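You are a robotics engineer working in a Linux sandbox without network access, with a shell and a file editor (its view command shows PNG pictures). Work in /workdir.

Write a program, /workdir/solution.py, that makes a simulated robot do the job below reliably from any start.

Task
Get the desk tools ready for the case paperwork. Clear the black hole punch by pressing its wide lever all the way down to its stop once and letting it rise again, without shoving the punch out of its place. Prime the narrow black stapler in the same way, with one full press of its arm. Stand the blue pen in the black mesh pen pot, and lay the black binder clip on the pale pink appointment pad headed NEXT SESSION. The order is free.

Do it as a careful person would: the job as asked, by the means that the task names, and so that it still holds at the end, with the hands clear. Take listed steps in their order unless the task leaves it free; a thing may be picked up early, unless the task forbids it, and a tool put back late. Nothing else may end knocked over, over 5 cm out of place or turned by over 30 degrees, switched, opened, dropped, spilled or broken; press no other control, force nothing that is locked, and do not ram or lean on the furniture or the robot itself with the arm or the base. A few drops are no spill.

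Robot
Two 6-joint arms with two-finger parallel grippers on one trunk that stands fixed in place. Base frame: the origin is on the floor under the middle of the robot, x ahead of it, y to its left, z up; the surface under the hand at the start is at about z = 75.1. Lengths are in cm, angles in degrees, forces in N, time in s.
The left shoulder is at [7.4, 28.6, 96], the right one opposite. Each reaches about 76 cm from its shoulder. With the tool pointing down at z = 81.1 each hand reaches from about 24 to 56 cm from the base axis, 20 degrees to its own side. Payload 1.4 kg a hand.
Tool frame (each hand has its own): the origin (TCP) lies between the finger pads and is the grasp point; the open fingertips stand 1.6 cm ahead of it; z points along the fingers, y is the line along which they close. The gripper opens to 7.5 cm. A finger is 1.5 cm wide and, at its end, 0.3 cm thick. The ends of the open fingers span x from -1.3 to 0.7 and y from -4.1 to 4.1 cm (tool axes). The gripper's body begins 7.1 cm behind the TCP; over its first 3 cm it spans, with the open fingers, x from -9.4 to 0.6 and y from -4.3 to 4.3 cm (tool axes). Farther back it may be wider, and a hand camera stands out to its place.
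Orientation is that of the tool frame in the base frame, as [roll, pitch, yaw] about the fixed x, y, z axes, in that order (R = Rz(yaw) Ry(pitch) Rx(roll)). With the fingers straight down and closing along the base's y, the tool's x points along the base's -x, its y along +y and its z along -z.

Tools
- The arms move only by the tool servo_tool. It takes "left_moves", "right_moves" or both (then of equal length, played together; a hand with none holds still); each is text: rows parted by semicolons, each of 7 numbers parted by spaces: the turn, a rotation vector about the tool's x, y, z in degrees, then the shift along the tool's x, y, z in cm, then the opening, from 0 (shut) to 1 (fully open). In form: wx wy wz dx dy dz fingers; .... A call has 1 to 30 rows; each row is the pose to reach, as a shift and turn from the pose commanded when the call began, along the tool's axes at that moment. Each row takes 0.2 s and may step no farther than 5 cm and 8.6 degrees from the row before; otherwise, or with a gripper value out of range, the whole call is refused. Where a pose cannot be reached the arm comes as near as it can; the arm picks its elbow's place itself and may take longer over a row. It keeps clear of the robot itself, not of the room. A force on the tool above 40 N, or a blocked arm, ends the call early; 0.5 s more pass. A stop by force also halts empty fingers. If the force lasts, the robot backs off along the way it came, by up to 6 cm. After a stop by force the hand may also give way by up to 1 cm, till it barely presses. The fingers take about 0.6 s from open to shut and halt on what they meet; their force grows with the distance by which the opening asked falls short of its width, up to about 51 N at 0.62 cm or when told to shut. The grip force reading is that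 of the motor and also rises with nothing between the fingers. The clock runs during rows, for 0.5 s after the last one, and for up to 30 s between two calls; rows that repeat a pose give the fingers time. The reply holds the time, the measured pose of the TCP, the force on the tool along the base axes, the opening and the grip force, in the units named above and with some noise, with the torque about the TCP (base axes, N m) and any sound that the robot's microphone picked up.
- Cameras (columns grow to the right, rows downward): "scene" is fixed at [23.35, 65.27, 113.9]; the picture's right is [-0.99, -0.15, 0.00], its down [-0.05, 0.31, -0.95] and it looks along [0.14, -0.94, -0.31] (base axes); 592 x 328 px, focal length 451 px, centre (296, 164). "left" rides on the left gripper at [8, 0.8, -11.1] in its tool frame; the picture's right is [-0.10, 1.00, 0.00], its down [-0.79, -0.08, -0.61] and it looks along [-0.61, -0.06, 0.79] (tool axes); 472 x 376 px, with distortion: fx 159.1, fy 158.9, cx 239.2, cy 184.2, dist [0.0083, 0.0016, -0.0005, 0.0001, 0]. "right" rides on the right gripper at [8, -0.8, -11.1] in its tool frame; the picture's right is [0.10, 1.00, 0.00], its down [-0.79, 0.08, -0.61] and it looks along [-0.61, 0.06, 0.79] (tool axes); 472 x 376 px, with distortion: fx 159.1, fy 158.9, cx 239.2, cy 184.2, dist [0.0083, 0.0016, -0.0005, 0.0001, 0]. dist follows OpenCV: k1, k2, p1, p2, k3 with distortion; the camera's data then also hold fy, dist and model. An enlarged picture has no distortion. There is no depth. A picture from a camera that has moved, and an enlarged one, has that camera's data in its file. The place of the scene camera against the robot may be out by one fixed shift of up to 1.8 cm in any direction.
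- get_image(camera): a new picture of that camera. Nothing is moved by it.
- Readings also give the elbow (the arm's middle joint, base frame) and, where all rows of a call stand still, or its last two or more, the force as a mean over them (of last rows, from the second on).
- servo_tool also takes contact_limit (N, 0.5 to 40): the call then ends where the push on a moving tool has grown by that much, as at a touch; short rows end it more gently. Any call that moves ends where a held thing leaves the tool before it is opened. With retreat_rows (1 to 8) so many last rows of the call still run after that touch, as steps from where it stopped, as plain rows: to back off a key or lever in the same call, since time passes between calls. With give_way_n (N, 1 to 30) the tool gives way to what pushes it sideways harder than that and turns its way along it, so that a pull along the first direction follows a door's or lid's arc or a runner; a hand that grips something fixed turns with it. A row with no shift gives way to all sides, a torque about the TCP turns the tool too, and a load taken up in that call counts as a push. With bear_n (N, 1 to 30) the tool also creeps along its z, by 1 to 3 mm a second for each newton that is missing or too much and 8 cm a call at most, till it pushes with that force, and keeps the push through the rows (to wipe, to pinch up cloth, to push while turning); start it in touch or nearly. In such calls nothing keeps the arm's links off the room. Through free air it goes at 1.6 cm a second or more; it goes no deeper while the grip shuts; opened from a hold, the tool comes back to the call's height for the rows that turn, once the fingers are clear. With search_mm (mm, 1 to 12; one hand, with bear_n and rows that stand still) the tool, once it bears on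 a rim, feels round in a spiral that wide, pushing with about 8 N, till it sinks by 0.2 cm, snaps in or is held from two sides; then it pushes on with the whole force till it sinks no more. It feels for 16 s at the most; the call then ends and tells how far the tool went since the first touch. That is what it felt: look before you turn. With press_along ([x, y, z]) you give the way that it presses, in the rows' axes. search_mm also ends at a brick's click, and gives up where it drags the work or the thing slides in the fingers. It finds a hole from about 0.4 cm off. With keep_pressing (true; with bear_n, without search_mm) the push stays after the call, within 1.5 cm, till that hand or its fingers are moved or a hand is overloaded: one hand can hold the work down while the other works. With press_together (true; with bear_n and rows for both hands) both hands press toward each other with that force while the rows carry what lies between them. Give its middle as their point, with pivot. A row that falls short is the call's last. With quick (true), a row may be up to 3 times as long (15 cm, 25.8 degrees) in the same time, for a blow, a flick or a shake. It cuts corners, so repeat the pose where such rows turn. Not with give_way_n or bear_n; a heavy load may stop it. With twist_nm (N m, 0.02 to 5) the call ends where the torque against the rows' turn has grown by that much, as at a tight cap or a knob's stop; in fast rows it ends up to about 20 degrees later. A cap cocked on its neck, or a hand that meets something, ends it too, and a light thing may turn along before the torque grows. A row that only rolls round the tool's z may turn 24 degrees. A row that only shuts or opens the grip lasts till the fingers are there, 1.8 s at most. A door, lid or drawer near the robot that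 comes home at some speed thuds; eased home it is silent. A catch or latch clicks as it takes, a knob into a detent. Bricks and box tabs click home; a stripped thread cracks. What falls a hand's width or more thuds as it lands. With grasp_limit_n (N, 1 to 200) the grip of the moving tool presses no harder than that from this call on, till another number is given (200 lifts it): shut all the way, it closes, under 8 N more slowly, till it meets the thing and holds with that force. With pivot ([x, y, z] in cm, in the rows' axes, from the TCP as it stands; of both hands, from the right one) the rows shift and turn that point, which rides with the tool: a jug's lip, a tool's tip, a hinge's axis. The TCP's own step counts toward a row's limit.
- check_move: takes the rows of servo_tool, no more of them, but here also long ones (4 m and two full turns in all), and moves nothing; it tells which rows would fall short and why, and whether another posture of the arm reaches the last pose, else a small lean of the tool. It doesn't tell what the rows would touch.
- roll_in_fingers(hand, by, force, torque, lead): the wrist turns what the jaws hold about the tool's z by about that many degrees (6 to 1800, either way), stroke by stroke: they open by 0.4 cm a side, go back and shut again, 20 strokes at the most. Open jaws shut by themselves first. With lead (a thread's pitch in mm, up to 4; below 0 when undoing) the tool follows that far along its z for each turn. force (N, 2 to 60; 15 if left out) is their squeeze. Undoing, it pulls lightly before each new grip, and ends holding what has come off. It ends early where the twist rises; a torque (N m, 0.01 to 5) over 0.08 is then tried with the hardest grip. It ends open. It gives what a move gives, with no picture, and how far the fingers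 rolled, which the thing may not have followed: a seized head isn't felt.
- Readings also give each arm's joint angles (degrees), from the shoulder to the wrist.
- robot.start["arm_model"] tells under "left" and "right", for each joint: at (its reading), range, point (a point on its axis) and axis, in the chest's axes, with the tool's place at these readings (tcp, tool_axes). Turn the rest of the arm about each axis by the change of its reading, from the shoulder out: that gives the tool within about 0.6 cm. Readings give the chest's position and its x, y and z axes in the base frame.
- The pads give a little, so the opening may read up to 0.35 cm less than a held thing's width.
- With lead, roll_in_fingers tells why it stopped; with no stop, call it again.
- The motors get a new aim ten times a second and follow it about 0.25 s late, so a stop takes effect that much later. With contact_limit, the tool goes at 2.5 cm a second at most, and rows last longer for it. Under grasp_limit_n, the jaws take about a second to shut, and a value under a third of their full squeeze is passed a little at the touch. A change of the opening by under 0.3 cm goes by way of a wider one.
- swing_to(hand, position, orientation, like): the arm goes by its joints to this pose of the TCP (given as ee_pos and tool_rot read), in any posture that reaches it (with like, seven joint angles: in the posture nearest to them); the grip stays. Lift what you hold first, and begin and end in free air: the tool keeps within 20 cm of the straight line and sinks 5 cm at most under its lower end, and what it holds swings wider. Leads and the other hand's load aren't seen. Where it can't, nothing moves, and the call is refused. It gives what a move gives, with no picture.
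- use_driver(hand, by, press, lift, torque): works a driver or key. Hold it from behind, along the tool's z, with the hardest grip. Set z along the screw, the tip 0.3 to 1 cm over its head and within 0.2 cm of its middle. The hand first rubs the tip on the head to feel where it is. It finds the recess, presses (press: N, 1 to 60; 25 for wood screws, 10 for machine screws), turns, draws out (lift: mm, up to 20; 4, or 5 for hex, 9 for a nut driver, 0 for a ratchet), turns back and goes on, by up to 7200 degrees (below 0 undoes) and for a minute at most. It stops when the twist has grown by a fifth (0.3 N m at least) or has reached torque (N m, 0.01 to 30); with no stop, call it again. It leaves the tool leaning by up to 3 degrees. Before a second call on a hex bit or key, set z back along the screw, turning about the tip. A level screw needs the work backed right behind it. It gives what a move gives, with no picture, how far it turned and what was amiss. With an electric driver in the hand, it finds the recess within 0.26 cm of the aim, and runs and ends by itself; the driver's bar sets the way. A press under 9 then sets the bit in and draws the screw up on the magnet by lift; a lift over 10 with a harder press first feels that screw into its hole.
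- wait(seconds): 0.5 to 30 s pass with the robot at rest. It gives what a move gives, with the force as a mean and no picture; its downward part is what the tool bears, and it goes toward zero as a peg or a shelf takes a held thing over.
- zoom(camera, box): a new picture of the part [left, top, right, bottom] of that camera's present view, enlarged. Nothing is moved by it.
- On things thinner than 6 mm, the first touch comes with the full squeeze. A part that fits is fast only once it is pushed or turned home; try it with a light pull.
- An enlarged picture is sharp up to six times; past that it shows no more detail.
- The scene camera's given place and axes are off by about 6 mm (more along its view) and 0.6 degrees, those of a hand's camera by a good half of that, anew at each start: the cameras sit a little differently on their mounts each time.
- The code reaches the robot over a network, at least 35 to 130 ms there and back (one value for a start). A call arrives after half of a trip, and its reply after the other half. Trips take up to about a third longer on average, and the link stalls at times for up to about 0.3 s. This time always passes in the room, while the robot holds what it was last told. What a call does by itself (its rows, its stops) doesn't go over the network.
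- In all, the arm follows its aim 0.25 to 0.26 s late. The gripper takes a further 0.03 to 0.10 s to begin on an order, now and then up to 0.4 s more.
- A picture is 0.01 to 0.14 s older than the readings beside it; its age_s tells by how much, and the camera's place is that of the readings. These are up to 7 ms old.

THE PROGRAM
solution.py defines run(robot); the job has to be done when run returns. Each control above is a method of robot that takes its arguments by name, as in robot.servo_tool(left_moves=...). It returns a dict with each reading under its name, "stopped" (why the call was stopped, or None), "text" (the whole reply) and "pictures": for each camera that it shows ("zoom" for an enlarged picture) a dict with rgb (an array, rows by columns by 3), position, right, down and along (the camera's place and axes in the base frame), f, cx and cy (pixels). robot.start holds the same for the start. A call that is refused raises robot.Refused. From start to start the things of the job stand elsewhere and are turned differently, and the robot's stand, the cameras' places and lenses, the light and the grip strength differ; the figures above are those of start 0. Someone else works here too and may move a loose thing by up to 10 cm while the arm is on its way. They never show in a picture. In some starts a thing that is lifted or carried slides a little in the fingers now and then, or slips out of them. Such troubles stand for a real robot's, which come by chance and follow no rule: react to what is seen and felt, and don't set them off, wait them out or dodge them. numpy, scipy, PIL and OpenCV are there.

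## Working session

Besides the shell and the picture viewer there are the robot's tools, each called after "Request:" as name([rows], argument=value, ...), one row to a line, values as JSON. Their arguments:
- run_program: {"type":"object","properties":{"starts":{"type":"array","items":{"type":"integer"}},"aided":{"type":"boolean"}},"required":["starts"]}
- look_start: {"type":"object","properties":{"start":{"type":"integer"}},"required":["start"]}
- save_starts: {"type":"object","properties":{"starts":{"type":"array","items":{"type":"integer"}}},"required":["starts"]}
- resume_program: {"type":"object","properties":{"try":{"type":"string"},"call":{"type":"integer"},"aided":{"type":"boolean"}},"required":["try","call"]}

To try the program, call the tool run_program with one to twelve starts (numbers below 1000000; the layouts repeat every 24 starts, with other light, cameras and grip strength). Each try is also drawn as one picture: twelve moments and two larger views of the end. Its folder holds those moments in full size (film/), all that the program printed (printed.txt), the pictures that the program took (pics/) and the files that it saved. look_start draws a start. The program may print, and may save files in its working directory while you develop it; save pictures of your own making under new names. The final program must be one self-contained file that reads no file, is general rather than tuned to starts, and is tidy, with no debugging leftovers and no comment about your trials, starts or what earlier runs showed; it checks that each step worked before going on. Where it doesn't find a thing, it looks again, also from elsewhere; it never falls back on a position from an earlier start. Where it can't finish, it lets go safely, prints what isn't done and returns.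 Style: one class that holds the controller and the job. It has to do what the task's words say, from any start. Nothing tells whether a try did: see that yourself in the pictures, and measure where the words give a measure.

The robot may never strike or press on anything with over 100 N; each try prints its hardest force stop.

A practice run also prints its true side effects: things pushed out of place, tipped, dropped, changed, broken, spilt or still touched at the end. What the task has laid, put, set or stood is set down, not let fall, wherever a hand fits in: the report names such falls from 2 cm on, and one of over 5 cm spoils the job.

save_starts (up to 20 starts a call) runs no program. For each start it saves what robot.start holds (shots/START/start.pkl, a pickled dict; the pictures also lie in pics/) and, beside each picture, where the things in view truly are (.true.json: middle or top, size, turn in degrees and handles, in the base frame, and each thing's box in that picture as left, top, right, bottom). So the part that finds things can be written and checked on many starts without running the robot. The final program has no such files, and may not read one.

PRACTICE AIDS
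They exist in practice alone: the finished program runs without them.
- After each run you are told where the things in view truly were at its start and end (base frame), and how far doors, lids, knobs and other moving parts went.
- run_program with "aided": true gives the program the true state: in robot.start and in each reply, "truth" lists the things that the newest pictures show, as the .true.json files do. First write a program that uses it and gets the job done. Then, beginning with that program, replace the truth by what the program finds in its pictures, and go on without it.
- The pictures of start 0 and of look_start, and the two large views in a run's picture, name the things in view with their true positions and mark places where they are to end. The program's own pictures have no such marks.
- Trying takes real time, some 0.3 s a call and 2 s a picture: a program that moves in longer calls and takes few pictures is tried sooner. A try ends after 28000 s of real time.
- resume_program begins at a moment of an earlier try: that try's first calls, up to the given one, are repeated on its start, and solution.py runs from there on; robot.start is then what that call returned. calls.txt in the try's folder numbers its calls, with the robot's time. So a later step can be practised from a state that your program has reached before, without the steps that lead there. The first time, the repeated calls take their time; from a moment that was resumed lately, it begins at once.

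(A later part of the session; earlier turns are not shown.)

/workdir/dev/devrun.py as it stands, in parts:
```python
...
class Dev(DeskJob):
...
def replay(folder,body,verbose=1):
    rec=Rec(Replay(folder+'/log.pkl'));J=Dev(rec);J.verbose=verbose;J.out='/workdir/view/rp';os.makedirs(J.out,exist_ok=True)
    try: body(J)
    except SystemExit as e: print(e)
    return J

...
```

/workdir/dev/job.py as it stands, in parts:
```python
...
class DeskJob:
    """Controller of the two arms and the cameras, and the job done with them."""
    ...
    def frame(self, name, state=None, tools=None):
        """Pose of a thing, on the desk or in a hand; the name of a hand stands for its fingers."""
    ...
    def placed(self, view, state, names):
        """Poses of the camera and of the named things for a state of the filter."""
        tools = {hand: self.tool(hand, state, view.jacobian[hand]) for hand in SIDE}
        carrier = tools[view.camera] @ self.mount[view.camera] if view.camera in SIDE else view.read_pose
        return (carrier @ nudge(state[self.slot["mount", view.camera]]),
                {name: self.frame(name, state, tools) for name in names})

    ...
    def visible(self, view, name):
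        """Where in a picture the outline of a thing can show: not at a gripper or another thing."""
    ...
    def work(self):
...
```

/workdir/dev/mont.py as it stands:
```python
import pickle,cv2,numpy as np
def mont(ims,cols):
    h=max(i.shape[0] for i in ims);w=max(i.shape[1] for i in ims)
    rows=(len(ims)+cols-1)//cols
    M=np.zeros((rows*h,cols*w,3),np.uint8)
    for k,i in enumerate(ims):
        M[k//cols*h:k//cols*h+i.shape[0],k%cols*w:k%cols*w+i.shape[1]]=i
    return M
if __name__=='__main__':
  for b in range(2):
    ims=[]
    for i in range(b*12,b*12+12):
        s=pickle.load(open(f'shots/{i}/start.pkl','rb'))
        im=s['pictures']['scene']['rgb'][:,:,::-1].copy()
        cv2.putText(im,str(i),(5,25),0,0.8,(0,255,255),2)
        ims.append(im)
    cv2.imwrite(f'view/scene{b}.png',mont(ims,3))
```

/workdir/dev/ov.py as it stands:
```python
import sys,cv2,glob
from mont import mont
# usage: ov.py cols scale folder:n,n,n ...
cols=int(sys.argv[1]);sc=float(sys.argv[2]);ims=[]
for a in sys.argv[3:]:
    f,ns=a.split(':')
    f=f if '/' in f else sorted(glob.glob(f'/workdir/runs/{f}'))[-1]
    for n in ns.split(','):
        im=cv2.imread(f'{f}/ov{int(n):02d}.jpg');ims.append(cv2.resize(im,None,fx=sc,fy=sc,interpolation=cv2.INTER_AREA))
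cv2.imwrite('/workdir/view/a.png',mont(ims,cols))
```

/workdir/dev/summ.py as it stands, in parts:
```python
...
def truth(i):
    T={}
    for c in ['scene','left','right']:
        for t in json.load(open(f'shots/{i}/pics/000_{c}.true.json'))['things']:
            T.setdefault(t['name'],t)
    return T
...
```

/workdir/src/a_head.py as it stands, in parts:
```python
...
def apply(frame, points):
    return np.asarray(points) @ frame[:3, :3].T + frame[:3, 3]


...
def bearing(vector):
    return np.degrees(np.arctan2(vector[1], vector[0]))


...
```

```bash
cd /workdir; cat src/f_steps.py; cat dev/devrun.py
```

```text
    # ---------------------------------------------------------------- the steps of the job

    def approach(self, name, plan, heights, opening=None):
        """Come down over the pose that plan() gives at a thing, and look at the thing from each of
        the heights. Where it has been moved, plan anew. Returns the hand and that pose."""
        for _ in range(5):
            hand, goal = plan()
            self.aim = goal
            on_thing = np.linalg.inv(self.frame(name)) @ goal
            self.use(hand)
            self.travel(hand, raised(goal, heights[0]), opening)
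            for height in heights:
                self.settle(hand, raised(self.frame(name) @ on_thing, height), 0.3)
                if not self.stays_put(name, hand):
                    break
            else:
                return hand, self.frame(name) @ on_thing
        raise RuntimeError(f"the {name} is not found where it should be")

    def rise(self, hand, height=HOVER, pace=1.0):
        tool = self.tool(hand)
        heights = [up for up in np.arange(height, 0, -1) if self.within_reach(hand, raised(tool, up), 1)]
        if heights:
            self.glide(hand, raised(tool, heights[0]), pace)

    def press(self, name):
        """Push a lever down with the shut fingertips until it gives no more, and let it rise."""
        if name in self.pressed:
            return True
        self.know(name)
        hand, touch = self.approach(name, lambda: self.plan_press(name), (HOVER, 2.5), 5.0)
        hinge, handle, full_turn = LEVERS[name]
        place = self.frame(name)
        stroke = place[:3, :3] @ (turn((0, full_turn, 0)) @ (handle - hinge) - (handle - hinge))
        self.set_opening(hand, 0)
        self.settle(hand, raised(touch, 1.0))
        levels, ordered = [self.tool(hand)[2, 3]], np.zeros(3)
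        while name not in self.pressed and len(levels) < 22:
            part = (touch[2, 3] - levels[-1]) / -stroke[2]
            load = self.reading[f"{hand}_ft_force"][2]
            if part > 0.55 and (load > MOST_PRESS or len(levels) > 3 and levels[-3] - levels[-1] < 0.16):
                self.pressed.add(name)
            elif part > 1.9 or load > MOST_PRESS or self.reading["stopped"]:
                break
            else:
                step = np.r_[np.clip(part + 0.3, 0, 1) * stroke[:2] - ordered[:2], -0.6]
                self.shift(hand, step, 3)
                ordered += step
                levels.append(self.tool(hand)[2, 3])
        self.shift(hand, (0, 0, 1) - ordered, 16)
        self.opening[hand] = 5.0 / FULL_GAP
        self.settle(hand, raised(touch, HOVER), 1)
        if name not in self.pressed:
            raise RuntimeError(f"the lever of the {name} was not felt to reach its stop")
        if not self.stays_put(name, hand):
            print(f"The {name} has shifted.")
        return True

    def check_hold(self, hand, name):
        if abs(self.gap(hand) - LOOSE[name].width) > 0.6:
            raise RuntimeError(f"the {name} is not in the {hand} hand")

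    def pick(self, name):
        hand, goal = self.approach(name, lambda: self.plan_pick(name), (HOVER, 2.5), LOOSE[name].opening)
        self.settle(hand, raised(goal, 2.0))
        self.lower(hand, goal)
        self.set_opening(hand, 0, grasp_limit_n=GRIP_FORCE)
        self.check_hold(hand, name)
        grip = pose((np.linalg.inv(self.tool(hand)) @ goal)[:3, 3] * (1, 0, 1)) @ self.things[name].planned_grip
        self.put(name, self.tool(hand) @ grip, hand, np.zeros(6))
        self.rise(hand)
        self.check_hold(hand, name)
        if name == "pen":
            self.look_at_held_pen(hand)

    def lay_down(self, hand, goal, level):
        """Set the load of a hand down on a surface, let go and come up."""
        name = self.held(hand)
        self.settle(hand, raised(goal, 2.0), 0.3)
        self.check_hold(hand, name)
        self.lower(hand, goal, 1.5)
        self.set_opening(hand, LOOSE[name].opening)
        self.put(name, flattened(self.frame(name), level))
        self.rise(hand)

    def set_aside(self, hand, handy):
        """Lay the load of a hand on the bare desk, if asked where it is handy for its goal."""
        name = self.held(hand)
        goal = self.plan_aside(name, hand, self.grip(name), {} if handy else None)[1]
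        if goal is None and handy:
            return self.set_aside(hand, False)
        if goal is None:
            raise RuntimeError(f"there is no room for the {name}")
        self.use(hand)
        self.travel(hand, raised(goal, HOVER))
        return self.lay_down(hand, goal, DESK)

    def release_pose(self, name):
        hand = self.things[name].hand
        goal = self.plan_release(name, hand, self.grip(name))[1]
        if goal is None:
            self.things[name].direct = False
            raise RuntimeError(f"held like this, the {name} cannot get to the {LOOSE[name].home}")
        return hand, goal

    def lay_clip(self):
        hand, goal = self.approach("pad", lambda: self.release_pose("clip"), (HOVER,))
        self.lay_down(hand, goal, DESK + PAD_HEIGHT)

    def watch(self, hand, target):
        """Bring a hand's camera to see a point from the side; tells whether it could."""
        goals = (self.viewpoint(hand, target, swerve, slant, distance)
                 for swerve, slant, distance in product((0, -20, 20), (60, 50), (45, 40, 50)))
        goal = next((goal for goal in goals if goal is not None), None)
        if goal is not None and gap_between(self.tool(hand), goal)[0] > 3:
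            self.travel(hand, goal, FULL_GAP)
        return goal is not None

    def stand_pen(self):
        """Hang the pen over the pot, watched from two sides, lower it to the floor and let go."""
        hand, goal = self.release_pose("pen")
        above = POT_HEIGHT + 3
        for _ in range(5):
            if gap_between(self.tool(hand), raised(goal, above))[0] > 3:
                self.use(hand)
                self.travel(hand, raised(goal, above))
            self.settle(hand, raised(goal, above), 0.4)
            middle = self.frame("pot")[:3, 3] + (0, 0, POT_HEIGHT)
            watchers = [OTHER[hand]] * self.watch(OTHER[hand], middle) + ["scene"]
            self.check_hold(hand, "pen")
            steady = self.stays_put("pot", *watchers)
            if steady:
                self.look_at_held_pen(hand, *watchers)
            goal = self.release_pose("pen")[1]
            shift, angle = gap_between(self.tool(hand), raised(goal, above))
            if steady and shift < 2 and angle < 12:
                break
        else:
            raise RuntimeError("the pen does not come to hang over the pot")
        self.settle(hand, raised(goal, above - 1.5), 0.3)
        self.settle(hand, raised(goal, 2.0), 0.3)
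        self.check_hold(hand, "pen")
        self.lower(hand, goal, 1.8)
        self.set_opening(hand, LOOSE["pen"].opening)
        self.put("pen", self.frame("pen"))
        self.glide(hand, raised(self.tool(hand) @ pose((0, 0, -5)), 3))

    def clip_is_home(self):
        """Whether the clip is seen to lie on the pad."""
        if self.things["clip"].hand or self.margin_on_pad([self.frame("clip")[:3, 3]]) < -1:
            return False
        for hand in self.visit(self.frame("pad")[:3, 3]):
            if self.look_closely(hand, "pad") and self.look_closely(hand, "clip"):
                return self.margin_on_pad(apply(self.frame("clip"), SHAPES["clip"][0][1][0])) > 0
        self.find("pad")
        self.find("clip")
        return False

    def pen_is_home(self):
        """Whether two pictures from different sides agree on a pen that stands in the pot."""
        if self.things["pen"].hand or self.things["pen"].lying:
            return False
        votes = []
        for camera in chain(islice(self.visit(self.frame("pot")[:3, 3], (-30, 30, 0)), 4), ["scene"]):
            if self.look_closely(camera, "pot"):
                view = self.snap(camera, self.bounds("pot", 3, 5))
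                votes.append(self.barrel_votes(view, self.frame("pot") @ PENS_IN_POT))
                if len(votes) > 1 and np.sort(votes, axis=0)[-2].max() > 1.2:
                    return True
        self.find("pot")
        self.find("pen")
        return False

    def deliver(self, name):
        """One move of a loose thing, to its goal or to a handier place; tells if it is at its goal."""
        self.know(LOOSE[name].home, name)
        if self.clip_is_home() if name == "clip" else self.pen_is_home():
            return True
        thing = self.things[name]
        if not thing.hand:
            self.pick(name)
        if not thing.direct:
            self.set_aside(thing.hand, True)
        elif name == "clip":
            self.lay_clip()
        else:
            self.stand_pen()
        return False

    def recover(self):
        """After a trouble: note what has failed or left the fingers, and bring the hands up."""
        if self.aim is not None:
            self.failed.append(self.aim)
            self.aim = None
        for hand in SIDE:
            name = self.held(hand)
            if name and abs(self.gap(hand) - LOOSE[name].width) > 0.6:
                self.forget(name)
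            if not self.held(hand) and self.opening[hand] == 0:
                self.set_opening(hand, self.gap(hand) + 2.5)
            if self.tool(hand)[2, 3] < DESK + POT_HEIGHT + 5:
                self.rise(hand)

    def persist(self, step, *arguments, tries):
        """Repeat a step until it tells that it is done."""
        troubled = False
        for _ in range(tries):
            try:
                if troubled:
                    troubled = False
                    self.recover()
                if step(*arguments):
                    return True
            except (RuntimeError, self.robot.Refused) as trouble:
                print(f"Trouble: {trouble}.")
                troubled = True
        return False

    def get_bearings(self):
        self.survey("left")
        self.park("left")
        self.survey("right")
        return True

    def clear_hands(self):
        for hand in SIDE:
            if self.held(hand):
                self.set_aside(hand, False)
        for hand in SIDE:
            self.park(hand)
        return True

    def work(self):
        self.persist(self.get_bearings, tries=2)
        done = {name: self.persist(self.press, name, tries=3) or name in self.pressed for name in LEVERS}
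        for name in ("clip", "pen", "clip"):
            if done.get(name, True):
                done[name] = self.persist(self.deliver, name, tries=9)
                self.persist(self.clear_hands, tries=3) if not done[name] else None
        self.persist(self.clear_hands, tries=3)
        for name in done:
            if not done[name]:
                print(f"Not done: {JOBS[name]}.")


def run(robot):
    DeskJob(robot).work()
import sys,pickle,time,os,traceback,importlib
import numpy as np,cv2
import job
from job import *
import models
np.set_printoptions(precision=2,suppress=True,linewidth=200)
def tposes(T):
    P=models.poses(T)
    if 'clip' in P:
        a=np.radians(P['clip'][2]);P['clip'][:2]-=1.5*np.array([np.cos(a),np.sin(a)])
    return P
class Rec:
    def __init__(s,robot):
        s.r=robot;s.start=robot.start;s.log=[];s.Refused=robot.Refused;s.truth={}
        s.note(robot.start)
    def note(s,rep):
        for t in rep.get('truth',[]) or []: s.truth[t['name']]=t
    def __getattr__(s,name):
        f=getattr(s.r,name)
        def g(**k):
            rep=f(**k);s.log.append((name,k,rep));s.note(rep);return rep
        return g
class Replay:
    class Refused(Exception): pass
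        s.start,s.calls=pickle.load(open(path,'rb'));s.i=0
    def __getattr__(s,name):
        def g(**k):
            if s.i>=len(s.calls): raise SystemExit('replay ended')
            n,kk,rep=s.calls[s.i];s.i+=1
            if n!=name: raise SystemExit(f'replay differs at {s.i}: {n} vs {name}')
            return rep
        return g
COL=dict(punch=(0,255,0),stapler=(255,255,0),pot=(0,255,255),pad=(255,0,255),pen=(0,128,255),clip=(0,0,255),left=(255,255,255),right=(255,255,255))
class Dev(DeskJob):
    out='.';verbose=1
    def __init__(s,robot):
        s.npic=0;s.t0=time.process_time();super().__init__(robot)
    def develop(s,camera,picture):
        v=super().develop(camera,picture);v.rgb=picture['rgb'];s.last=v;return v
    def absorb(s,view,edges,*a):
        r=super().absorb(view,edges,*a)
        cam,fr=s.placed(view,s.state,edges)
        before={n:getattr(s.edges(view,n,cam,fr[n],s.visible(view,n),0.3),'support',0) for n in edges}
        s.overlay(view,r)
        if s.verbose:
            P=tposes(list(s.robot.truth.values()));o=[]
            for n in edges:
                t=f'{n}{"" if n in r else "(x)"} {before[n]:.2f}'
                if n in P and s.things[n].lying:
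                    f=s.frame(n);d=f[:2,3]-P[n][:2];m=180 if n=='pad' else 360;da=(bearing(f[:3,0])-P[n][2]+m/2)%m-m/2
                    t+=f' [{d[0]:.1f} {d[1]:.1f} {0 if n=="pot" else da:.0f}]'
                o.append(t)
            print(f'  pic{s.npic-1} c{len(s.robot.log)} {view.camera} f{view.focal[0]:.0f}:',' | '.join(o))
        return r
    def overlay(s,view,seen):
        im=cv2.resize(np.ascontiguousarray(view.rgb[:,:,::-1]),None,fx=2,fy=2,interpolation=cv2.INTER_CUBIC)
        names=[n for n in SHAPES if s.things[n].anchor is not None]+([view.camera] if view.camera in SIDE else [])
        cam,fr=s.placed(view,s.state,names)
        for n in names:
            if (fr[n][:3,3]-cam[:3,3])@cam[:3,2]<4: continue
            pts,_=s.outline(view,cam,fr[n],s.layers(n)[0][1],4 if n in seen else 10)
            if len(pts):
                for p in s.project(view,cam,apply(fr[n],pts)): 
                    if abs(p).max()<5000: cv2.circle(im,(int(p[0]*2+1),int(p[1]*2+1)),1,COL[n],-1)
        cv2.putText(im,f'{s.npic} {view.camera}',(5,25),0,0.8,(0,255,255),2)
        cv2.imwrite(f'{s.out}/ov{s.npic:02d}.jpg',im,[1,85]);s.npic+=1
    def servo(s,hand,rows,**k):
        super().servo(hand,rows,**k)
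        if s.verbose>1 or s.reading['stopped']:
            r=s.reading;t=s.tool(hand)
            print(f'   c{len(s.robot.log)} t{r["clock"]} {hand} n{len(rows)} at',t[:3,3],'read',r[f'{hand}_ee_pos'],'F',r[f'{hand}_ft_force'],'gap',s.gap(hand),r['stopped'] or '')
    def barrel_votes(s,view,frames):
        v=super().barrel_votes(view,frames);print(f'  votes {view.camera} {v.max():.1f} n{len(frames)}')
        if len(frames)==len(PENS_IN_POT):
            s.things['pen'].anchor=frames[v.argmax()];s.overlay(view,['pen'])
        return v
    def lower(s,hand,goal,*a):
        try: super().lower(hand,goal,*a)
        finally: print(f'  lower c{len(s.robot.log)} off',s.tool(hand)[:3,3]-goal[:3,3],'F',s.reading[f'{hand}_ft_force'])
    def shift(s,hand,step,rows):
        super().shift(hand,step,rows);print(f'{s.tool(hand)[2,3]:.2f}/{s.reading[f"{hand}_ft_force"][2]:.0f}',end=' ' if rows<5 else '\n')
    def report(s):
        for h in SIDE: print(h,'arm',s.state[s.slot['arm',h]],'mount',s.state[s.slot['mount',h]])
        print('cpu',time.process_time()-s.t0,'calls',len(s.robot.log))
def run(robot,body):
    rec=Rec(robot);J=Dev(rec);keep=sys.stdout;sys.stdout=open('log.txt','w',buffering=1)
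    try: body(J)
    except Exception: traceback.print_exc(file=sys.stdout);print(traceback.format_exc()[-300:],file=keep)
    finally:
        pickle.dump((rec.start,rec.log),open('log.pkl','wb'));J.report();sys.stdout=keep
def replay(folder,body,verbose=1):
    rec=Rec(Replay(folder+'/log.pkl'));J=Dev(rec);J.verbose=verbose;J.out='/workdir/view/rp';os.makedirs(J.out,exist_ok=True)
    try: body(J)
    except SystemExit as e: print(e)
    return J

def trace(name):
    f=getattr(DeskJob,name)
    def g(s,*a,**k):
        t=time.process_time();plan=name.startswith('plan') or name=='release_pose'
        if not plan: print(f'> {name}',*[x for x in a if isinstance(x,(str,bool))],f'c{len(s.robot.log)}')
        r=f(s,*a,**k)
        if plan:
            T=r[1];print(f'  {name}',a[0],r[0],T[:3,3],'heading %.0f pitch %.0f lean %.0f'%(bearing(T[:3,1])-90,np.degrees(np.arcsin(-T[2,0])),np.degrees(np.arcsin(T[2,1]))),s.inverse(r[0],T)[0].round(),f'{time.process_time()-t:.1f}s',s.things[a[0]].direct)
        if name in('pick','look_at_held_pen'):
            n=s.held('left') or s.held('right');h=s.things[n].hand;G=s.grip(n);T=s.robot.truth.get({'pen':'pen','clip':'binder clip'}[n],{})
            print('  gap',s.gap(h),'grip',G[:3,3],'angle %.0f'%bearing((-G[2,2],-G[0,2])),'est',apply(s.frame(n),(0,0,0.5) if n=='pen' else (1.5,0,0.85)),'true',T.get('centre'),T.get('tilt'))
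        return r
    setattr(Dev,name,g)
for n in 'survey find press pick set_aside lay_clip stand_pen clip_is_home pen_is_home recover plan_pick plan_press release_pose look_at_held_pen'.split(): trace(n)
```

```bash
cd /workdir; cat runs/011_start1/log.txt | cut -c1-260; ls runs/011_start1 | head -30
```

```text
> survey left c0
  pic0 c1 left f525: left(x) 0.17
  pic1 c2 left f159: 
  pic2 c3 left f556: stapler 0.91 [0.0 1.1 -3]
  pic3 c4 left f637: pot 0.85 [0.4 -0.8 0]
  pic4 c5 left f637: pad 0.71 [-0.8 0.1 -2]
  pic5 c6 left f636: pen 0.92 [1.1 -0.4 -3]
  pic6 c7 left f637: clip 0.98 [0.8 0.3 -2]
  pic7 c9 left f525: left(x) 0.16
  pic8 c10 left f159: pot 1.00 [0.9 -0.8 0] | pad 0.96 [-0.6 0.2 -2] | pen 0.92 [1.1 -0.2 -2] | clip 1.00 [0.9 0.5 -2]
  pic9 c11 left f637: punch 0.87 [0.3 0.1 -3]
  pic10 c13 left f530: left(x) 0.33
  pic11 c14 left f159: punch 1.00 [0.3 -0.0 -3] | stapler 0.96 [0.2 0.4 -2] | pen 0.96 [1.1 -0.2 -2] | clip 1.00 [0.8 0.4 -1]
  pic12 c16 left f530: left 0.97
  pic13 c17 left f159: punch 0.95 [0.3 0.3 -1] | stapler 0.93 [0.3 0.4 -1] | pot 0.78 [0.5 0.0 0] | pad 0.89 [-0.1 0.4 -0] | pen 1.00 [0.6 0.3 -1] | clip 1.00 [0.5 0.4 -0]
> survey right c18
  pic14 c19 right f508: right(x) 0.08
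  pic15 c20 right f159: punch 0.94 [0.1 0.2 -1] | stapler 1.00 [0.0 0.3 -0] | pad 1.00 [-0.2 0.3 -0] | pen 0.94 [0.3 0.3 -1] | clip 1.00 [0.2 0.3 0]
  pic16 c22 right f503: right 0.97
  pic17 c23 right f159: punch 0.92 [0.3 0.2 -0] | stapler 1.00 [0.2 0.3 -0] | pot 0.85 [0.4 0.2 0] | pad 1.00 [0.1 0.2 -0] | pen 0.96 [0.4 0.3 -0] | clip 1.00 [0.3 0.3 0]
  pic18 c25 right f159: punch 0.97 [0.2 0.1 -0] | stapler 0.99 [0.2 0.3 -0] | pot 0.81 [0.4 0.1 0] | pad 0.97 [0.1 0.2 -0] | pen 1.00 [0.4 0.3 -1] | clip 1.00 [0.3 0.2 0]
  pic19 c27 right f159: punch 0.99 [0.3 0.1 -0] | stapler 0.91 [0.2 0.2 -0] | pad 0.68 [0.1 0.1 -0] | pen 0.97 [0.4 0.3 -0] | clip 0.89 [0.3 0.2 0]
> press stapler c27
  plan_press stapler right [ 35.13 -17.03  82.48] heading 24 pitch 10 lean 0 [ 24.  20. 118.  33.  90.  -0.] 0.0s False
  pic20 c30 right f357: stapler 0.99 [0.1 -0.0 -1] | pad 0.76 [0.3 0.4 -0]
  pic21 c32 right f281: stapler 0.98 [-0.1 -0.2 -1] | pad 0.76 [0.5 0.5 -0]
82.82/2 82.40/2 82.00/4 81.44/6 81.34/10 81.30/13 83.43/-2
  pic22 c44 right f355: stapler(x) 0.87 [-0.1 -0.2 -1] | pad 0.76 [0.5 0.5 -0]
> find stapler right c44
  pic23 c45 right f159: punch 0.85 [0.5 0.3 -0] | pad 0.76 [0.5 0.4 -1] | clip 1.00 [0.5 0.4 0]
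  pic24 c46 right f351: stapler 0.95 [0.2 0.2 -1]
The stapler has shifted.
> press punch c46
  plan_press punch right [43.78 -8.6  83.83] heading 30 pitch 10 lean 0 [30. 41. 80. 49. 90. -0.] 0.0s False
  pic25 c49 right f352: punch 0.95 [0.5 0.3 -0] | pen 0.93 [0.5 0.6 -0]
  pic26 c51 right f312: punch 0.95 [0.5 0.2 -0]
84.51/1 84.17/3 84.00/5 83.72/6 83.44/6 83.22/8 82.91/10 82.60/12 82.25/12 82.06/14 82.02/17 82.01/19 84.96/-2
  pic27 c71 right f349: punch 0.95 [0.6 0.2 -1] | pen 0.96 [0.6 0.6 -0]
> clip_is_home c71
> pick clip c71
  plan_pick clip right [30.85 -4.05 77.  ] heading 33 pitch -0 lean 0 [45. 42. 97. 41. 90. 11.] 0.8s True
  pic28 c76 right f637: clip 0.97 [0.2 0.4 0]
  pic29 c79 right f565: 
> find clip right c79
  pic30 c80 right f159: punch 0.91 [0.5 0.2 -1]
  pic31 c82 right f159: punch 1.00 [0.5 0.3 -1] | stapler 0.81 [0.2 0.2 -1] | pad 0.99 [0.5 0.3 -1] | pen 1.00 [0.6 0.6 -0]
  pic32 c86 right f159: punch 1.00 [0.5 0.3 -1] | stapler 0.91 [0.2 0.2 -1] | pad 0.52 [0.5 0.3 -1] | pen 0.95 [0.6 0.5 -0]
  pic33 c87 right f508: clip 0.98 [0.3 0.5 1]
  plan_pick clip right [ 26.9  -12.22  77.  ] heading 48 pitch -0 lean 0 [ 41.  28. 122.  30.  90.  -6.] 0.9s True
  pic34 c90 right f637: clip 0.96 [0.1 0.3 1]
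  pic35 c92 right f570: clip 0.92 [0.1 0.3 -0]
  lower c98 off [ 0.05 -0.02 -0.03] F [-2.3, -0.7, 3.2]
  gap 3.15 grip [-0.17  0.    1.85] angle 0 est [ 27.53 -11.75  83.12] true [27.4, -12.2, 83.1] 2
> lay_clip c100
  release_pose clip right [ 47.06 -29.57  77.9 ] heading 1 pitch -0 lean 0 [ 1. 51. 78. 51. 90. -0.] 0.0s True
  pic36 c103 right f394: pad 0.64 [0.3 0.3 -0]
  lower c107 off [-0.07 -0.08  0.44] F [0.5, 0.1, 8.1]
> clip_is_home c109
  pic37 c111 right f468: pad 0.99 [0.3 0.2 1] | clip 0.99 [0.3 0.2 -0]
  pic38 c112 right f637: pad 1.00 [0.3 0.1 0] | clip 0.98 [0.2 0.2 -0]
> pen_is_home c112
> pick pen c112
  plan_pick pen left [44.05  1.35 76.88] heading -138 pitch -20 lean 9 [ 49.  51.  87.  33. 110. -90.] 0.5s True
  pic39 c118 left f349: pen 0.96 [0.9 0.3 0]
  pic40 c121 left f275: pen 0.96 [0.9 0.3 0]
  lower c126 off [ 0.08 -0.24  1.1 ] F [-0.6, -0.7, 2.2]
Trouble: the left hand met something on its way down.
> recover c126
> pen_is_home c127
> pick pen c127
  plan_pick pen left [44.52  1.14 76.86] heading -138 pitch -10 lean 9 [ 45.  50.  86.  35. 100. -93.] 0.5s True
  pic41 c130 left f316: pen 0.95 [0.8 0.3 0]
  pic42 c133 left f284: pen 0.92 [0.8 0.2 0]
  lower c139 off [ 0.09 -0.01  0.52] F [-1.1, -0.3, 5.1]
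> look_at_held_pen left c141
  votes left 4.8 n845
  pic43 c142 left f159: pen 1.00
  gap 1.14 grip [ 4.5  -0.22  3.9 ] angle -21 est [48.47  4.68 80.73] true [47.5, 4.4, 81.5] 2
  gap 1.14 grip [ 4.5  -0.22  3.9 ] angle -21 est [48.47  4.68 80.73] true [47.5, 4.4, 81.5] 2
> stand_pen c142
  release_pose pen left [62.08  4.74 88.48] heading -25 pitch 58 lean 0 [24. 44. 84. -7. 90. -0.] 0.0s True
  pic44 c147 right f638: pot 0.72 [0.7 0.5 0]
> look_at_held_pen left right scene c147
  votes left 4.8 n845
  votes right 3.2 n845
  votes scene 1.6 n845
  pic45 c150 left f159: pen 0.98
  pic46 c150 right f435: pen 0.95 | pot 0.84 [0.7 0.5 0]
  pic47 c150 scene f612: pot 0.97 [0.6 0.5 0]
  gap 1.14 grip [ 4.83 -0.21  2.52] angle -5 est [61.17  4.68 95.95] true [60.8, 4.3, 95.8] 69
  release_pose pen left [62.45  4.43 87.82] heading -25 pitch 70 lean 0 [ 24.  44.  96. -30.  90.  -0.] 0.0s True
  lower c154 off [ 0.12 -0.02  0.02] F [-2.2, 0.5, 2.6]
> pen_is_home c156
  pic48 c159 left f495: pot 0.76 [0.6 0.5 0]
  votes left 4.7 n1200
  pic50 c162 left f541: pot 0.72 [0.6 0.3 0]
  votes left 4.8 n1200
> clip_is_home c163
  pic52 c166 right f502: pad 0.99 [0.3 0.1 -0] | clip 0.93 [0.2 0.2 -0]
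  pic53 c167 right f637: pad 0.99 [0.3 0.1 -0] | clip 0.94 [0.2 0.2 0]
left arm [ 0.02 -0.34 -0.47 -1.31  0.37  2.84 -0.58  0.17 -0.12] mount [ 0.13 -0.52 -0.62  0.38 -0.07 -0.2 ]
right arm [-0.01  0.18  0.53  0.91  0.87  2.82  0.88  0.33  0.47] mount [ 0.16  0.14  0.36 -0.13 -0.1   0.07]
cpu 17.693016608 calls 168
calls.txt
film
film.png
log.pkl
log.txt
ov00.jpg
ov01.jpg
ov02.jpg
ov03.jpg
ov04.jpg
ov05.jpg
ov06.jpg
ov07.jpg
ov08.jpg
ov09.jpg
ov10.jpg
ov11.jpg
ov12.jpg
ov13.jpg
ov14.jpg
ov15.jpg
ov16.jpg
ov17.jpg
ov18.jpg
ov19.jpg
ov20.jpg
ov21.jpg
ov22.jpg
ov23.jpg
ov24.jpg
```

```bash
cd /workdir/dev; cat > t20.py <<'EOF'
import sys,devrun
from devrun import *
J=devrun.replay('/workdir/runs/'+sys.argv[1],lambda J:J.work(),2)
EOF
OMP_NUM_THREADS=1 python t20.py 011_start1 | awk '/> pick pen c112/,/> stand_pen/' | cut -c1-220; OMP_NUM_THREADS=1 python t20.py 011_start1 | awk '/> pick clip/,/> clip_is_home c109/' | grep -v pic| cut -c1-220
```

```text
> pick pen c112
  plan_pick pen left [44.05  1.35 76.88] heading -138 pitch -20 lean 9 [ 49.  51.  87.  33. 110. -90.] 0.4s True
   c113 t164.1 right n17 at [ 27.05 -40.99  99.41] read [26.91, -41.61, 99.28] F [3.0, -0.9, 1.8] gap 7.5 
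   c114 t170.8 left n30 at [43.43  1.41 89.69] read [43.47, 1.66, 89.13] F [-3.6, 4.3, -0.4] gap 2.82 
   c115 t172.2 left n4 at [43.69  1.07 85.56] read [43.69, 1.37, 84.99] F [-1.1, 2.2, 2.3] gap 2.82 
   c116 t173.3 left n2 at [43.79  1.35 84.72] read [43.77, 1.65, 84.16] F [-0.6, 0.8, 1.0] gap 2.82 
   c117 t174.3 left n2 at [43.92  1.44 84.67] read [43.91, 1.74, 84.11] F [-2.6, 1.5, 0.8] gap 2.82 
  pic39 c118 left f349: pen 0.96 [0.9 0.3 0]
   c119 t177.0 left n9 at [44.57  0.87 79.93] read [44.62, 1.12, 79.4] F [0.0, -0.4, 1.6] gap 2.82 
   c120 t178.0 left n2 at [44.38  1.16 79.25] read [44.42, 1.42, 78.73] F [0.5, 0.2, 1.8] gap 2.82 
  pic40 c121 left f275: pen 0.96 [0.9 0.3 0]
   c122 t179.3 left n2 at [44.22  1.21 78.77] read [44.26, 1.45, 78.28] F [-2.1, 1.3, 1.3] gap 2.82 
   c123 t180.3 left n2 at [44.31  0.96 78.55] read [44.35, 1.21, 78.06] F [-2.8, 3.9, 0.8] gap 2.82 
   c124 t181.3 left n2 at [44.33  0.97 78.62] read [44.36, 1.22, 78.13] F [-2.0, 0.8, -0.6] gap 2.82 
   c125 t182.3 left n2 at [44.34  0.92 78.48] read [44.37, 1.17, 77.98] F [2.5, -3.4, -2.0] gap 2.82 
   c126 t184.3 left n7 at [44.4   0.72 77.99] read [44.43, 0.97, 77.48] F [-0.6, -0.7, 2.2] gap 2.82 
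  lower c126 off [ 0.08 -0.24  1.1 ] F [-0.6, -0.7, 2.2]
Trouble: the left hand met something on its way down.
> recover c126
   c127 t187.1 left n11 at [44.27  1.04 84.27] read [44.35, 1.24, 83.76] F [-0.8, -0.2, -1.9] gap 2.82 
> pen_is_home c127
> pick pen c127
  plan_pick pen left [44.52  1.14 76.86] heading -138 pitch -10 lean 9 [ 45.  50.  86.  35. 100. -93.] 0.5s True
   c128 t189.7 left n7 at [44.46  0.93 85.02] read [44.48, 1.11, 84.49] F [0.1, -1.0, -1.4] gap 2.82 
   c129 t190.7 left n2 at [44.57  1.12 85.01] read [44.59, 1.3, 84.48] F [0.7, -1.6, -0.8] gap 2.82 
  pic41 c130 left f316: pen 0.95 [0.8 0.3 0]
   c131 t193.5 left n9 at [44.58  1.02 80.68] read [44.55, 1.25, 80.14] F [-0.6, -0.5, 1.4] gap 2.82 
   c132 t195.1 left n5 at [44.45  1.07 79.38] read [44.4, 1.32, 78.86] F [-1.1, 1.6, 1.2] gap 2.82 
  pic42 c133 left f284: pen 0.92 [0.8 0.2 0]
   c134 t196.4 left n2 at [44.36  1.14 78.76] read [44.31, 1.37, 78.24] F [0.0, -1.2, 2.3] gap 2.82 
   c135 t197.4 left n2 at [44.29  1.05 78.69] read [44.24, 1.29, 78.17] F [-5.6, 5.8, 1.8] gap 2.82 
   c136 t198.4 left n2 at [44.5   1.18 78.66] read [44.45, 1.41, 78.14] F [-1.0, 0.8, 0.8] gap 2.82 
   c137 t199.4 left n2 at [44.5   1.17 78.66] read [44.45, 1.4, 78.14] F [-2.4, 2.4, -0.8] gap 2.82 
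   c138 t201.6 left n7 at [44.55  1.06 77.4 ] read [44.49, 1.3, 76.87] F [-2.1, 2.3, 3.8] gap 2.82 
   c139 t203.2 left n5 at [44.57  1.08 77.39] read [44.51, 1.32, 76.86] F [-1.1, -0.3, 5.1] gap 2.83 
  lower c139 off [ 0.09 -0.01  0.52] F [-1.1, -0.3, 5.1]
   c140 t205.1 left n3 at [44.78  0.85 77.29] read [44.72, 1.1, 76.76] F [-0.7, -0.1, 3.1] gap 1.16 
   c141 t207.9 left n11 at [44.36  1.26 83.27] read [44.35, 1.46, 82.74] F [0.3, 0.7, -2.2] gap 1.14 
> look_at_held_pen left c141
  votes left 4.8 n845
  pic43 c142 left f159: pen 1.00
  gap 1.14 grip [ 4.5  -0.22  3.9 ] angle -21 est [48.47  4.68 80.73] true [47.5, 4.4, 81.5] 2
  gap 1.14 grip [ 4.5  -0.22  3.9 ] angle -21 est [48.47  4.68 80.73] true [47.5, 4.4, 81.5] 2
> stand_pen c142
   c72 t100.9 right n13 at [31.09 -4.18 86.12] read [30.79, -3.95, 85.95] F [0.2, -0.3, 1.7] gap 4.8 
   c73 t102.5 right n5 at [30.84 -4.28 84.53] read [30.54, -4.03, 84.34] F [-1.4, -1.9, 0.6] gap 4.8 
   c74 t103.5 right n2 at [30.63 -4.08 84.59] read [30.32, -3.83, 84.4] F [-0.8, -2.5, -1.0] gap 4.8 
   c75 t104.5 right n2 at [30.85 -3.99 84.74] read [30.54, -3.74, 84.55] F [-0.5, -0.3, -1.2] gap 4.8 
   c77 t107.1 right n9 at [30.93 -3.74 80.55] read [30.58, -3.46, 80.34] F [1.1, -0.4, 1.9] gap 4.8 
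   c78 t108.7 right n5 at [30.62 -4.13 79.42] read [30.28, -3.84, 79.2] F [-1.1, -0.9, 2.7] gap 4.8 
> find clip right c79
   c81 t112.4 right n11 at [29.99 -3.82 91.58] read [29.43, -3.56, 91.21] F [-1.0, -0.6, -2.0] gap 7.5 
   c85 t115.9 right n10 at [30.2  -3.1  92.84] read [29.54, -2.84, 92.78] F [3.1, 2.4, 0.7] gap 7.5 
   c88 t120.9 right n13 at [ 27.17 -11.88  85.81] read [26.94, -11.64, 85.62] F [-0.6, -0.1, 1.2] gap 4.8 
   c89 t121.9 right n2 at [ 26.89 -12.24  85.  ] read [26.67, -12.0, 84.79] F [-0.5, -0.5, 1.4] gap 4.8 
   c91 t124.5 right n9 at [ 26.78 -12.65  79.4 ] read [26.57, -12.42, 79.13] F [-0.4, 0.0, 1.7] gap 4.8 
   c93 t125.8 right n2 at [ 26.64 -12.56  78.9 ] read [26.42, -12.32, 78.61] F [0.7, -0.8, 1.8] gap 4.8 
   c94 t126.8 right n2 at [ 26.51 -12.76  78.82] read [26.29, -12.52, 78.52] F [-3.1, -1.9, 0.7] gap 4.8 
   c95 t127.8 right n2 at [ 26.62 -12.46  78.89] read [26.4, -12.22, 78.6] F [-1.1, -1.3, 0.2] gap 4.8 
   c96 t128.8 right n2 at [ 26.72 -12.42  78.88] read [26.5, -12.18, 78.59] F [-0.7, -1.4, -0.1] gap 4.8 
   c97 t130.8 right n7 at [ 27.17 -12.    77.53] read [26.95, -11.75, 77.25] F [-0.2, -0.1, 2.5] gap 4.8 
   c98 t132.4 right n5 at [ 26.78 -12.45  76.97] read [26.57, -12.2, 76.67] F [-2.3, -0.7, 3.2] gap 4.8 
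  lower c98 off [ 0.05 -0.02 -0.03] F [-2.3, -0.7, 3.2]
   c99 t134.5 right n3 at [ 26.84 -12.48  76.95] read [26.63, -12.23, 76.65] F [1.1, 0.4, 3.4] gap 3.15 
   c100 t137.3 right n11 at [ 26.41 -12.95  84.16] read [26.15, -12.74, 83.89] F [-0.5, 0.1, -2.4] gap 3.15 
  gap 3.15 grip [-0.17  0.    1.85] angle 0 est [ 27.53 -11.75  83.12] true [27.4, -12.2, 83.1] 2
> lay_clip c100
  release_pose clip right [ 47.06 -29.57  77.9 ] heading 1 pitch -0 lean 0 [ 1. 51. 78. 51. 90. -0.] 0.0s True
   c101 t142.5 right n22 at [ 47.43 -29.17  86.89] read [47.36, -29.29, 86.73] F [0.8, -0.4, 2.2] gap 3.12 
   c102 t144.1 right n5 at [ 47.09 -29.53  85.8 ] read [47.03, -29.66, 85.63] F [0.0, 0.6, 0.4] gap 3.12 
   c104 t147.0 right n10 at [ 46.89 -29.64  79.92] read [46.79, -29.82, 79.43] F [0.7, 0.7, 1.1] gap 3.12 
   c105 t149.2 right n8 at [ 46.69 -29.65  78.44] read [46.6, -29.83, 77.95] F [1.9, -0.4, 5.1] gap 3.12 
   c106 t150.8 right n5 at [ 46.67 -29.55  78.36] read [46.59, -29.73, 77.88] F [0.2, 0.5, 7.3] gap 3.12 
   c107 t152.4 right n5 at [ 46.69 -29.67  78.34] read [46.61, -29.85, 77.86] F [0.5, 0.1, 8.1] gap 3.12 
  lower c107 off [-0.07 -0.08  0.44] F [0.5, 0.1, 8.1]
   c108 t153.8 right n3 at [ 46.83 -29.67  77.96] read [46.75, -29.85, 77.49] F [0.4, 0.3, 6.7] gap 4.82 
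   c109 t156.6 right n11 at [ 46.18 -29.62  83.52] read [46.06, -29.8, 83.08] F [1.4, -0.5, -1.8] gap 4.82 
> clip_is_home c109
```

```bash
cd /workdir/dev; cat > t21.py <<'EOF'
import sys,devrun
from devrun import *
orig=DeskJob.edges
def edges(s,view,name,camera,frame,visible,reach):
    e=orig(s,view,name,camera,frame,visible,reach)
    if len(s.robot.log)==44 and name=='stapler': print('   edges',reach,None if e is None else (round(e.support,2),round(e.shown,2),len(e.points)),frame[:3,3],bearing(frame[:3,0]).round(1))
    return e
Dev.edges=edges
J=devrun.replay('/workdir/runs/011_start1',lambda J:J.work(),1)
EOF
OMP_NUM_THREADS=1 python t21.py | grep -A3 -B1 edges | cut -c1-200; python ov.py 2 0.6 '../runs/011_start1:20,22'
```

```text
82.82/2 82.40/2 82.00/4 81.44/6 81.34/10 81.30/13 83.43/-2
   edges 0.8 (np.float64(0.66), np.float64(0.84), 219) [ 32.28 -20.13  75.1 ] 44.2
   edges 0.6 (np.float64(0.64), np.float64(0.89), 266) [ 32.61 -20.04  75.13] 42.9
   edges 0.4 (np.float64(0.67), np.float64(0.88), 253) [ 32.76 -19.94  74.98] 43.0
   edges 0.3 (np.float64(0.72), np.float64(0.88), 237) [ 32.76 -19.93  74.9 ] 43.2
   edges 0.3 (np.float64(0.69), np.float64(0.88), 254) [ 32.74 -19.92  75.07] 43.2
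   edges 0.8 (np.float64(0.21), np.float64(0.66), 107) [ 29.49 -18.91  75.1 ] 45.0
   edges 0.6 (np.float64(0.26), np.float64(0.72), 104) [ 30.05 -18.62  73.76] 46.3
   edges 0.4 (np.float64(0.31), np.float64(0.7), 88) [ 30.16 -18.69  73.42] 44.8
   edges 0.3 (np.float64(0.35), np.float64(0.73), 90) [ 30.15 -18.69  73.1 ] 44.7
   edges 0.3 (np.float64(0.34), np.float64(0.71), 85) [ 30.11 -18.77  73.1 ] 44.4
   edges 0.8 (np.float64(0.73), np.float64(0.87), 233) [ 32.69 -19.71  75.1 ] 45.0
   edges 0.6 (np.float64(0.75), np.float64(0.87), 233) [ 32.71 -19.88  75.09] 43.6
   edges 0.4 (np.float64(0.7), np.float64(0.87), 246) [ 32.73 -19.9   75.07] 43.3
   edges 0.3 (np.float64(0.73), np.float64(0.88), 236) [ 32.74 -19.91  74.96] 43.3
   edges 0.3 (np.float64(0.71), np.float64(0.87), 244) [ 32.73 -19.91  75.05] 43.3
   edges 0.8 (np.float64(0.17), np.float64(0.79), 167) [ 35.9  -15.64  75.1 ] -153.0
   edges 0.6 (np.float64(0.3), np.float64(0.74), 135) [ 35.99 -15.7   75.97] -155.2
   edges 0.4 (np.float64(0.36), np.float64(0.74), 116) [ 35.99 -15.73  75.92] -156.5
   edges 0.3 (np.float64(0.39), np.float64(0.75), 120) [ 35.98 -15.75  76.09] -157.3
   edges 0.3 (np.float64(0.42), np.float64(0.74), 112) [ 35.97 -15.77  75.99] -157.4
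   edges 0.8 (np.float64(0.27), np.float64(0.75), 128) [ 36.45 -16.01  75.1 ] 9.0
   edges 0.6 (np.float64(0.37), np.float64(0.73), 121) [ 36.68 -15.91  75.25] 11.0
   edges 0.4 (np.float64(0.43), np.float64(0.73), 116) [ 36.62 -15.92  75.41] 11.4
   edges 0.3 (np.float64(0.45), np.float64(0.72), 114) [ 36.55 -15.92  75.51] 12.1
   edges 0.3 (np.float64(0.46), np.float64(0.73), 117) [ 36.49 -15.92  75.62] 12.7
   edges 0.8 (np.float64(0.11), np.float64(0.93), 159) [ 32.06 -17.5   75.1 ] -144.0
   edges 0.6 (np.float64(0.17), np.float64(0.87), 156) [ 31.68 -17.48  74.97] -145.5
   edges 0.4 (np.float64(0.2), np.float64(0.86), 175) [ 31.49 -17.73  75.59] -147.5
   edges 0.3 (np.float64(0.3), np.float64(0.82), 160) [ 31.04 -18.19  76.16] -148.9
   edges 0.3 (np.float64(0.29), np.float64(0.82), 137) [ 31.23 -18.07  75.75] -149.2
   edges 0.8 (np.float64(0.19), np.float64(0.65), 112) [ 29.06 -19.34  75.1 ] -135.0
   edges 0.6 (np.float64(0.29), np.float64(0.66), 100) [ 29.1  -19.5   74.33] -135.7
   edges 0.4 (np.float64(0.36), np.float64(0.6), 71) [ 28.54 -19.92  75.21] -138.3
   edges 0.3 (np.float64(0.37), np.float64(0.56), 65) [ 28.14 -20.18  75.77] -139.2
   edges 0.3 (np.float64(0.37), np.float64(0.55), 65) [ 27.99 -20.29  75.9 ] -139.3
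   edges 0.8 (np.float64(0.07), np.float64(0.94), 115) [ 32.69 -16.51  75.1 ] 45.0
   edges 0.6 (np.float64(0.29), np.float64(0.95), 118) [ 32.75 -16.25  73.85] 44.4
   edges 0.4 (np.float64(0.33), np.float64(0.95), 108) [ 32.78 -16.13  73.84] 45.2
   edges 0.3 (np.float64(0.34), np.float64(0.95), 102) [ 32.79 -16.07  73.94] 45.8
   edges 0.3 (np.float64(0.33), np.float64(0.95), 103) [ 32.85 -15.97  73.97] 46.0
   edges 0.8 (np.float64(0.4), np.float64(0.62), 159) [ 29.86 -22.54  75.1 ] -135.0
   edges 0.6 (np.float64(0.76), np.float64(0.74), 240) [ 30.5  -21.95  74.89] -139.4
   edges 0.4 (np.float64(0.77), np.float64(0.75), 253) [ 31.01 -21.59  75.  ] -139.1
   edges 0.3 (np.float64(0.82), np.float64(0.79), 261) [ 31.38 -21.27  75.11] -138.8
   edges 0.3 (np.float64(0.82), np.float64(0.82), 269) [ 31.64 -21.01  75.18] -138.6
   edges 0.8 (np.float64(0.11), np.float64(0.38), 60) [ 26.66 -21.74  75.1 ] -135.0
   edges 0.6 (np.float64(0.14), np.float64(0.39), 75) [ 26.93 -22.15  75.  ] -126.8
   edges 0.4 (np.float64(0.16), np.float64(0.47), 55) [ 27.59 -21.94  74.1 ] -124.1
   edges 0.3 (np.float64(0.21), np.float64(0.43), 55) [ 27.25 -21.84  74.6 ] -125.3
   edges 0.3 (np.float64(0.19), np.float64(0.39), 54) [ 26.88 -21.99  75.44] -127.1
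   edges 0.5 (np.float64(0.04), np.float64(0.86), 68) [ 31.59 -18.85  75.1 ] 44.1
   edges 0.3 (np.float64(0.12), np.float64(0.81), 54) [ 31.23 -18.95  75.1 ] 42.2
   edges 0.3 (np.float64(0.87), np.float64(0.86), 225) [ 32.28 -20.13  75.1 ] 44.2
  pic22 c44 right f355: stapler(x) 0.87 [-0.1 -0.2 -1] | pad 0.76 [0.5 0.5 -0]
> find stapler right c44
  pic23 c45 right f159: punch 0.85 [0.5 0.3 -0] | pad 0.76 [0.5 0.4 -1] | clip 1.00 [0.5 0.4 0]
```

View /workdir/view/a.png

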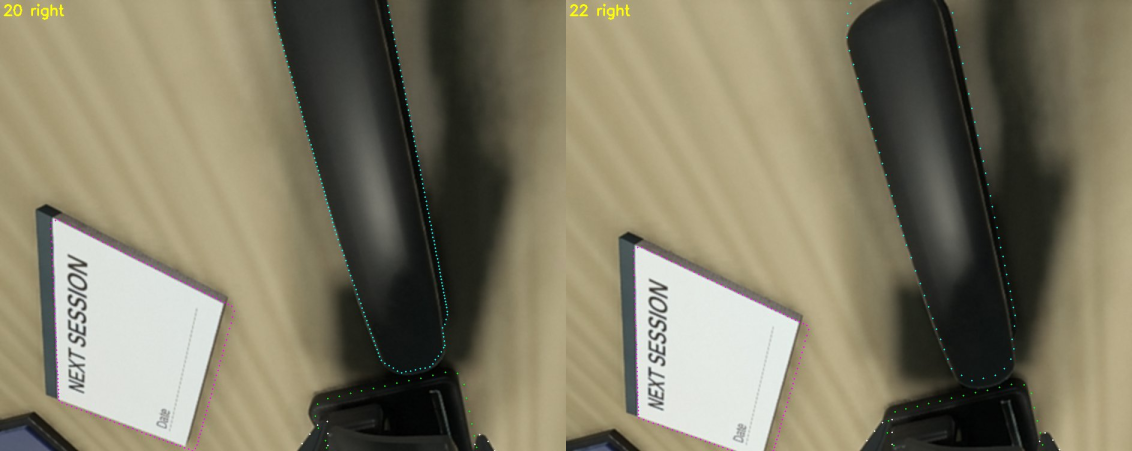

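```bash
cd /workdir/dev; python ov.py 3 0.5 '../runs/011_start1:36,37,40,44,46,48'
```

```text
(no output)
```

View /workdir/view/a.png

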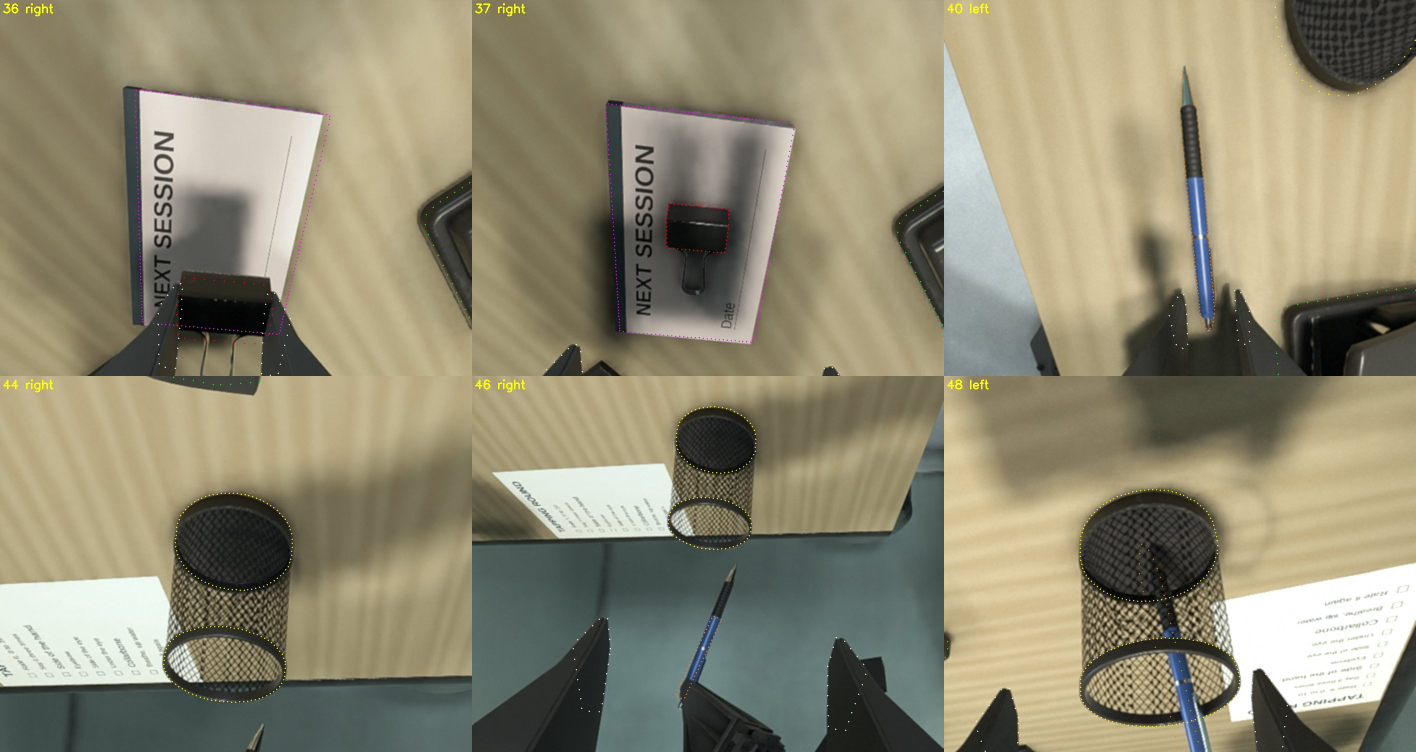

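```bash
cd /workdir/dev; cat > t22.py <<'EOF'
import sys,devrun
from devrun import *
orig=Dev.absorb
def absorb(s,view,edges,*a):
    r=orig(s,view,edges,*a)
    if 'pad' in edges and view.focal[0]>250:
        cam,fr=s.placed(view,s.state,['pad'])
        e=s.edges(view,'pad',cam,fr['pad'],s.visible(view,'pad'),0.9)
        flat=(e.pixels-view.centre)/view.focal
        rays=np.c_[flat,np.ones(len(flat))]@cam[:3,:3].T
        z=apply(fr['pad'],e.points)[:,2]
        P=cam[:3,3]+rays*((z-cam[2,3])/rays[:,2])[:,None]
        L=apply(np.linalg.inv(fr['pad']),P)
        o=[]
        for ax,h in((0,6.35),(1,4.5)):
            for sg in(-1,1):
                m=(abs(e.points[:,ax]-sg*h)<0.01)&(abs(e.points[:,1-ax])<(4,6)[ax])
                o.append((round(float(np.median(L[m,ax])),2),round(float(np.median(e.points[m,2])),1)) if m.any() else None)
        print('PAD',o)
    return r
Dev.absorb=absorb
J=devrun.replay('/workdir/runs/011_start1',lambda J:J.work(),0)
print([ (t['name'],t.get('size')) for t in J.robot.truth.values()])
EOF
OMP_NUM_THREADS=1 python t22.py | grep -E 'PAD|^\[' | cut -c1-700
```

```text
PAD [(-6.28, 0.3), (6.19, 0.9), (-3.74, 0.9), (3.91, 0.3)]
PAD [(-6.29, 0.3), (6.16, 0.9), (-4.49, 0.9), (3.81, 0.3)]
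PAD [(-6.31, 0.3), (6.17, 0.9), (-4.52, 0.9), (3.8, 0.3)]
PAD [(-6.31, 0.3), (6.24, 0.9), (-4.49, 0.9), (3.87, 0.3)]
PAD [(-6.35, 0.3), None, (-4.34, 0.9), (4.13, 0.9)]
PAD [(-6.39, 0.3), (6.46, 0.9), (-4.63, 0.9), (4.46, 0.9)]
PAD [(-6.39, 0.3), (6.42, 0.9), (-4.57, 0.9), (4.5, 0.9)]
PAD [(-6.37, 0.3), (6.4, 0.9), (-4.52, 0.9), (4.52, 0.9)]
PAD [(-6.37, 0.3), (6.39, 0.9), (-4.52, 0.9), (4.51, 0.9)]
[('hole punch lever', None), ('stapler arm', None), ('pen', [14.2, 1.2, 1.0]), ('pen pot', [5.5, 5.5]), ('binder clip', [3.2, 5.3, 1.7]), ('appointment pad', [12.7, 9.0, 0.9]), ('stapler', [15.0, 3.8, 3.2]), ('green tapping pad', None), ('hole punch', [11.5, 10.5, 3.8]), ('yellow tapping pad', None), ('counter pointer', None), ('tap counter', [22.0, 15.0, 3.6]), ('red tapping pad', None), ('zero button', None), ('ink pad', [11.0, 7.1, 1.3]), ('hourglass', [5.6, 5.6, 12.5]), ('top desk drawer', None), ('ink pad lid', None), ('tapping round sheet', None), ('middle desk drawer', None), ('rubber stamp', [6.2, 3.0, 7.8]), ('metronome weight', None), ('metronome catch', None), ('dial', None), ('ki
```

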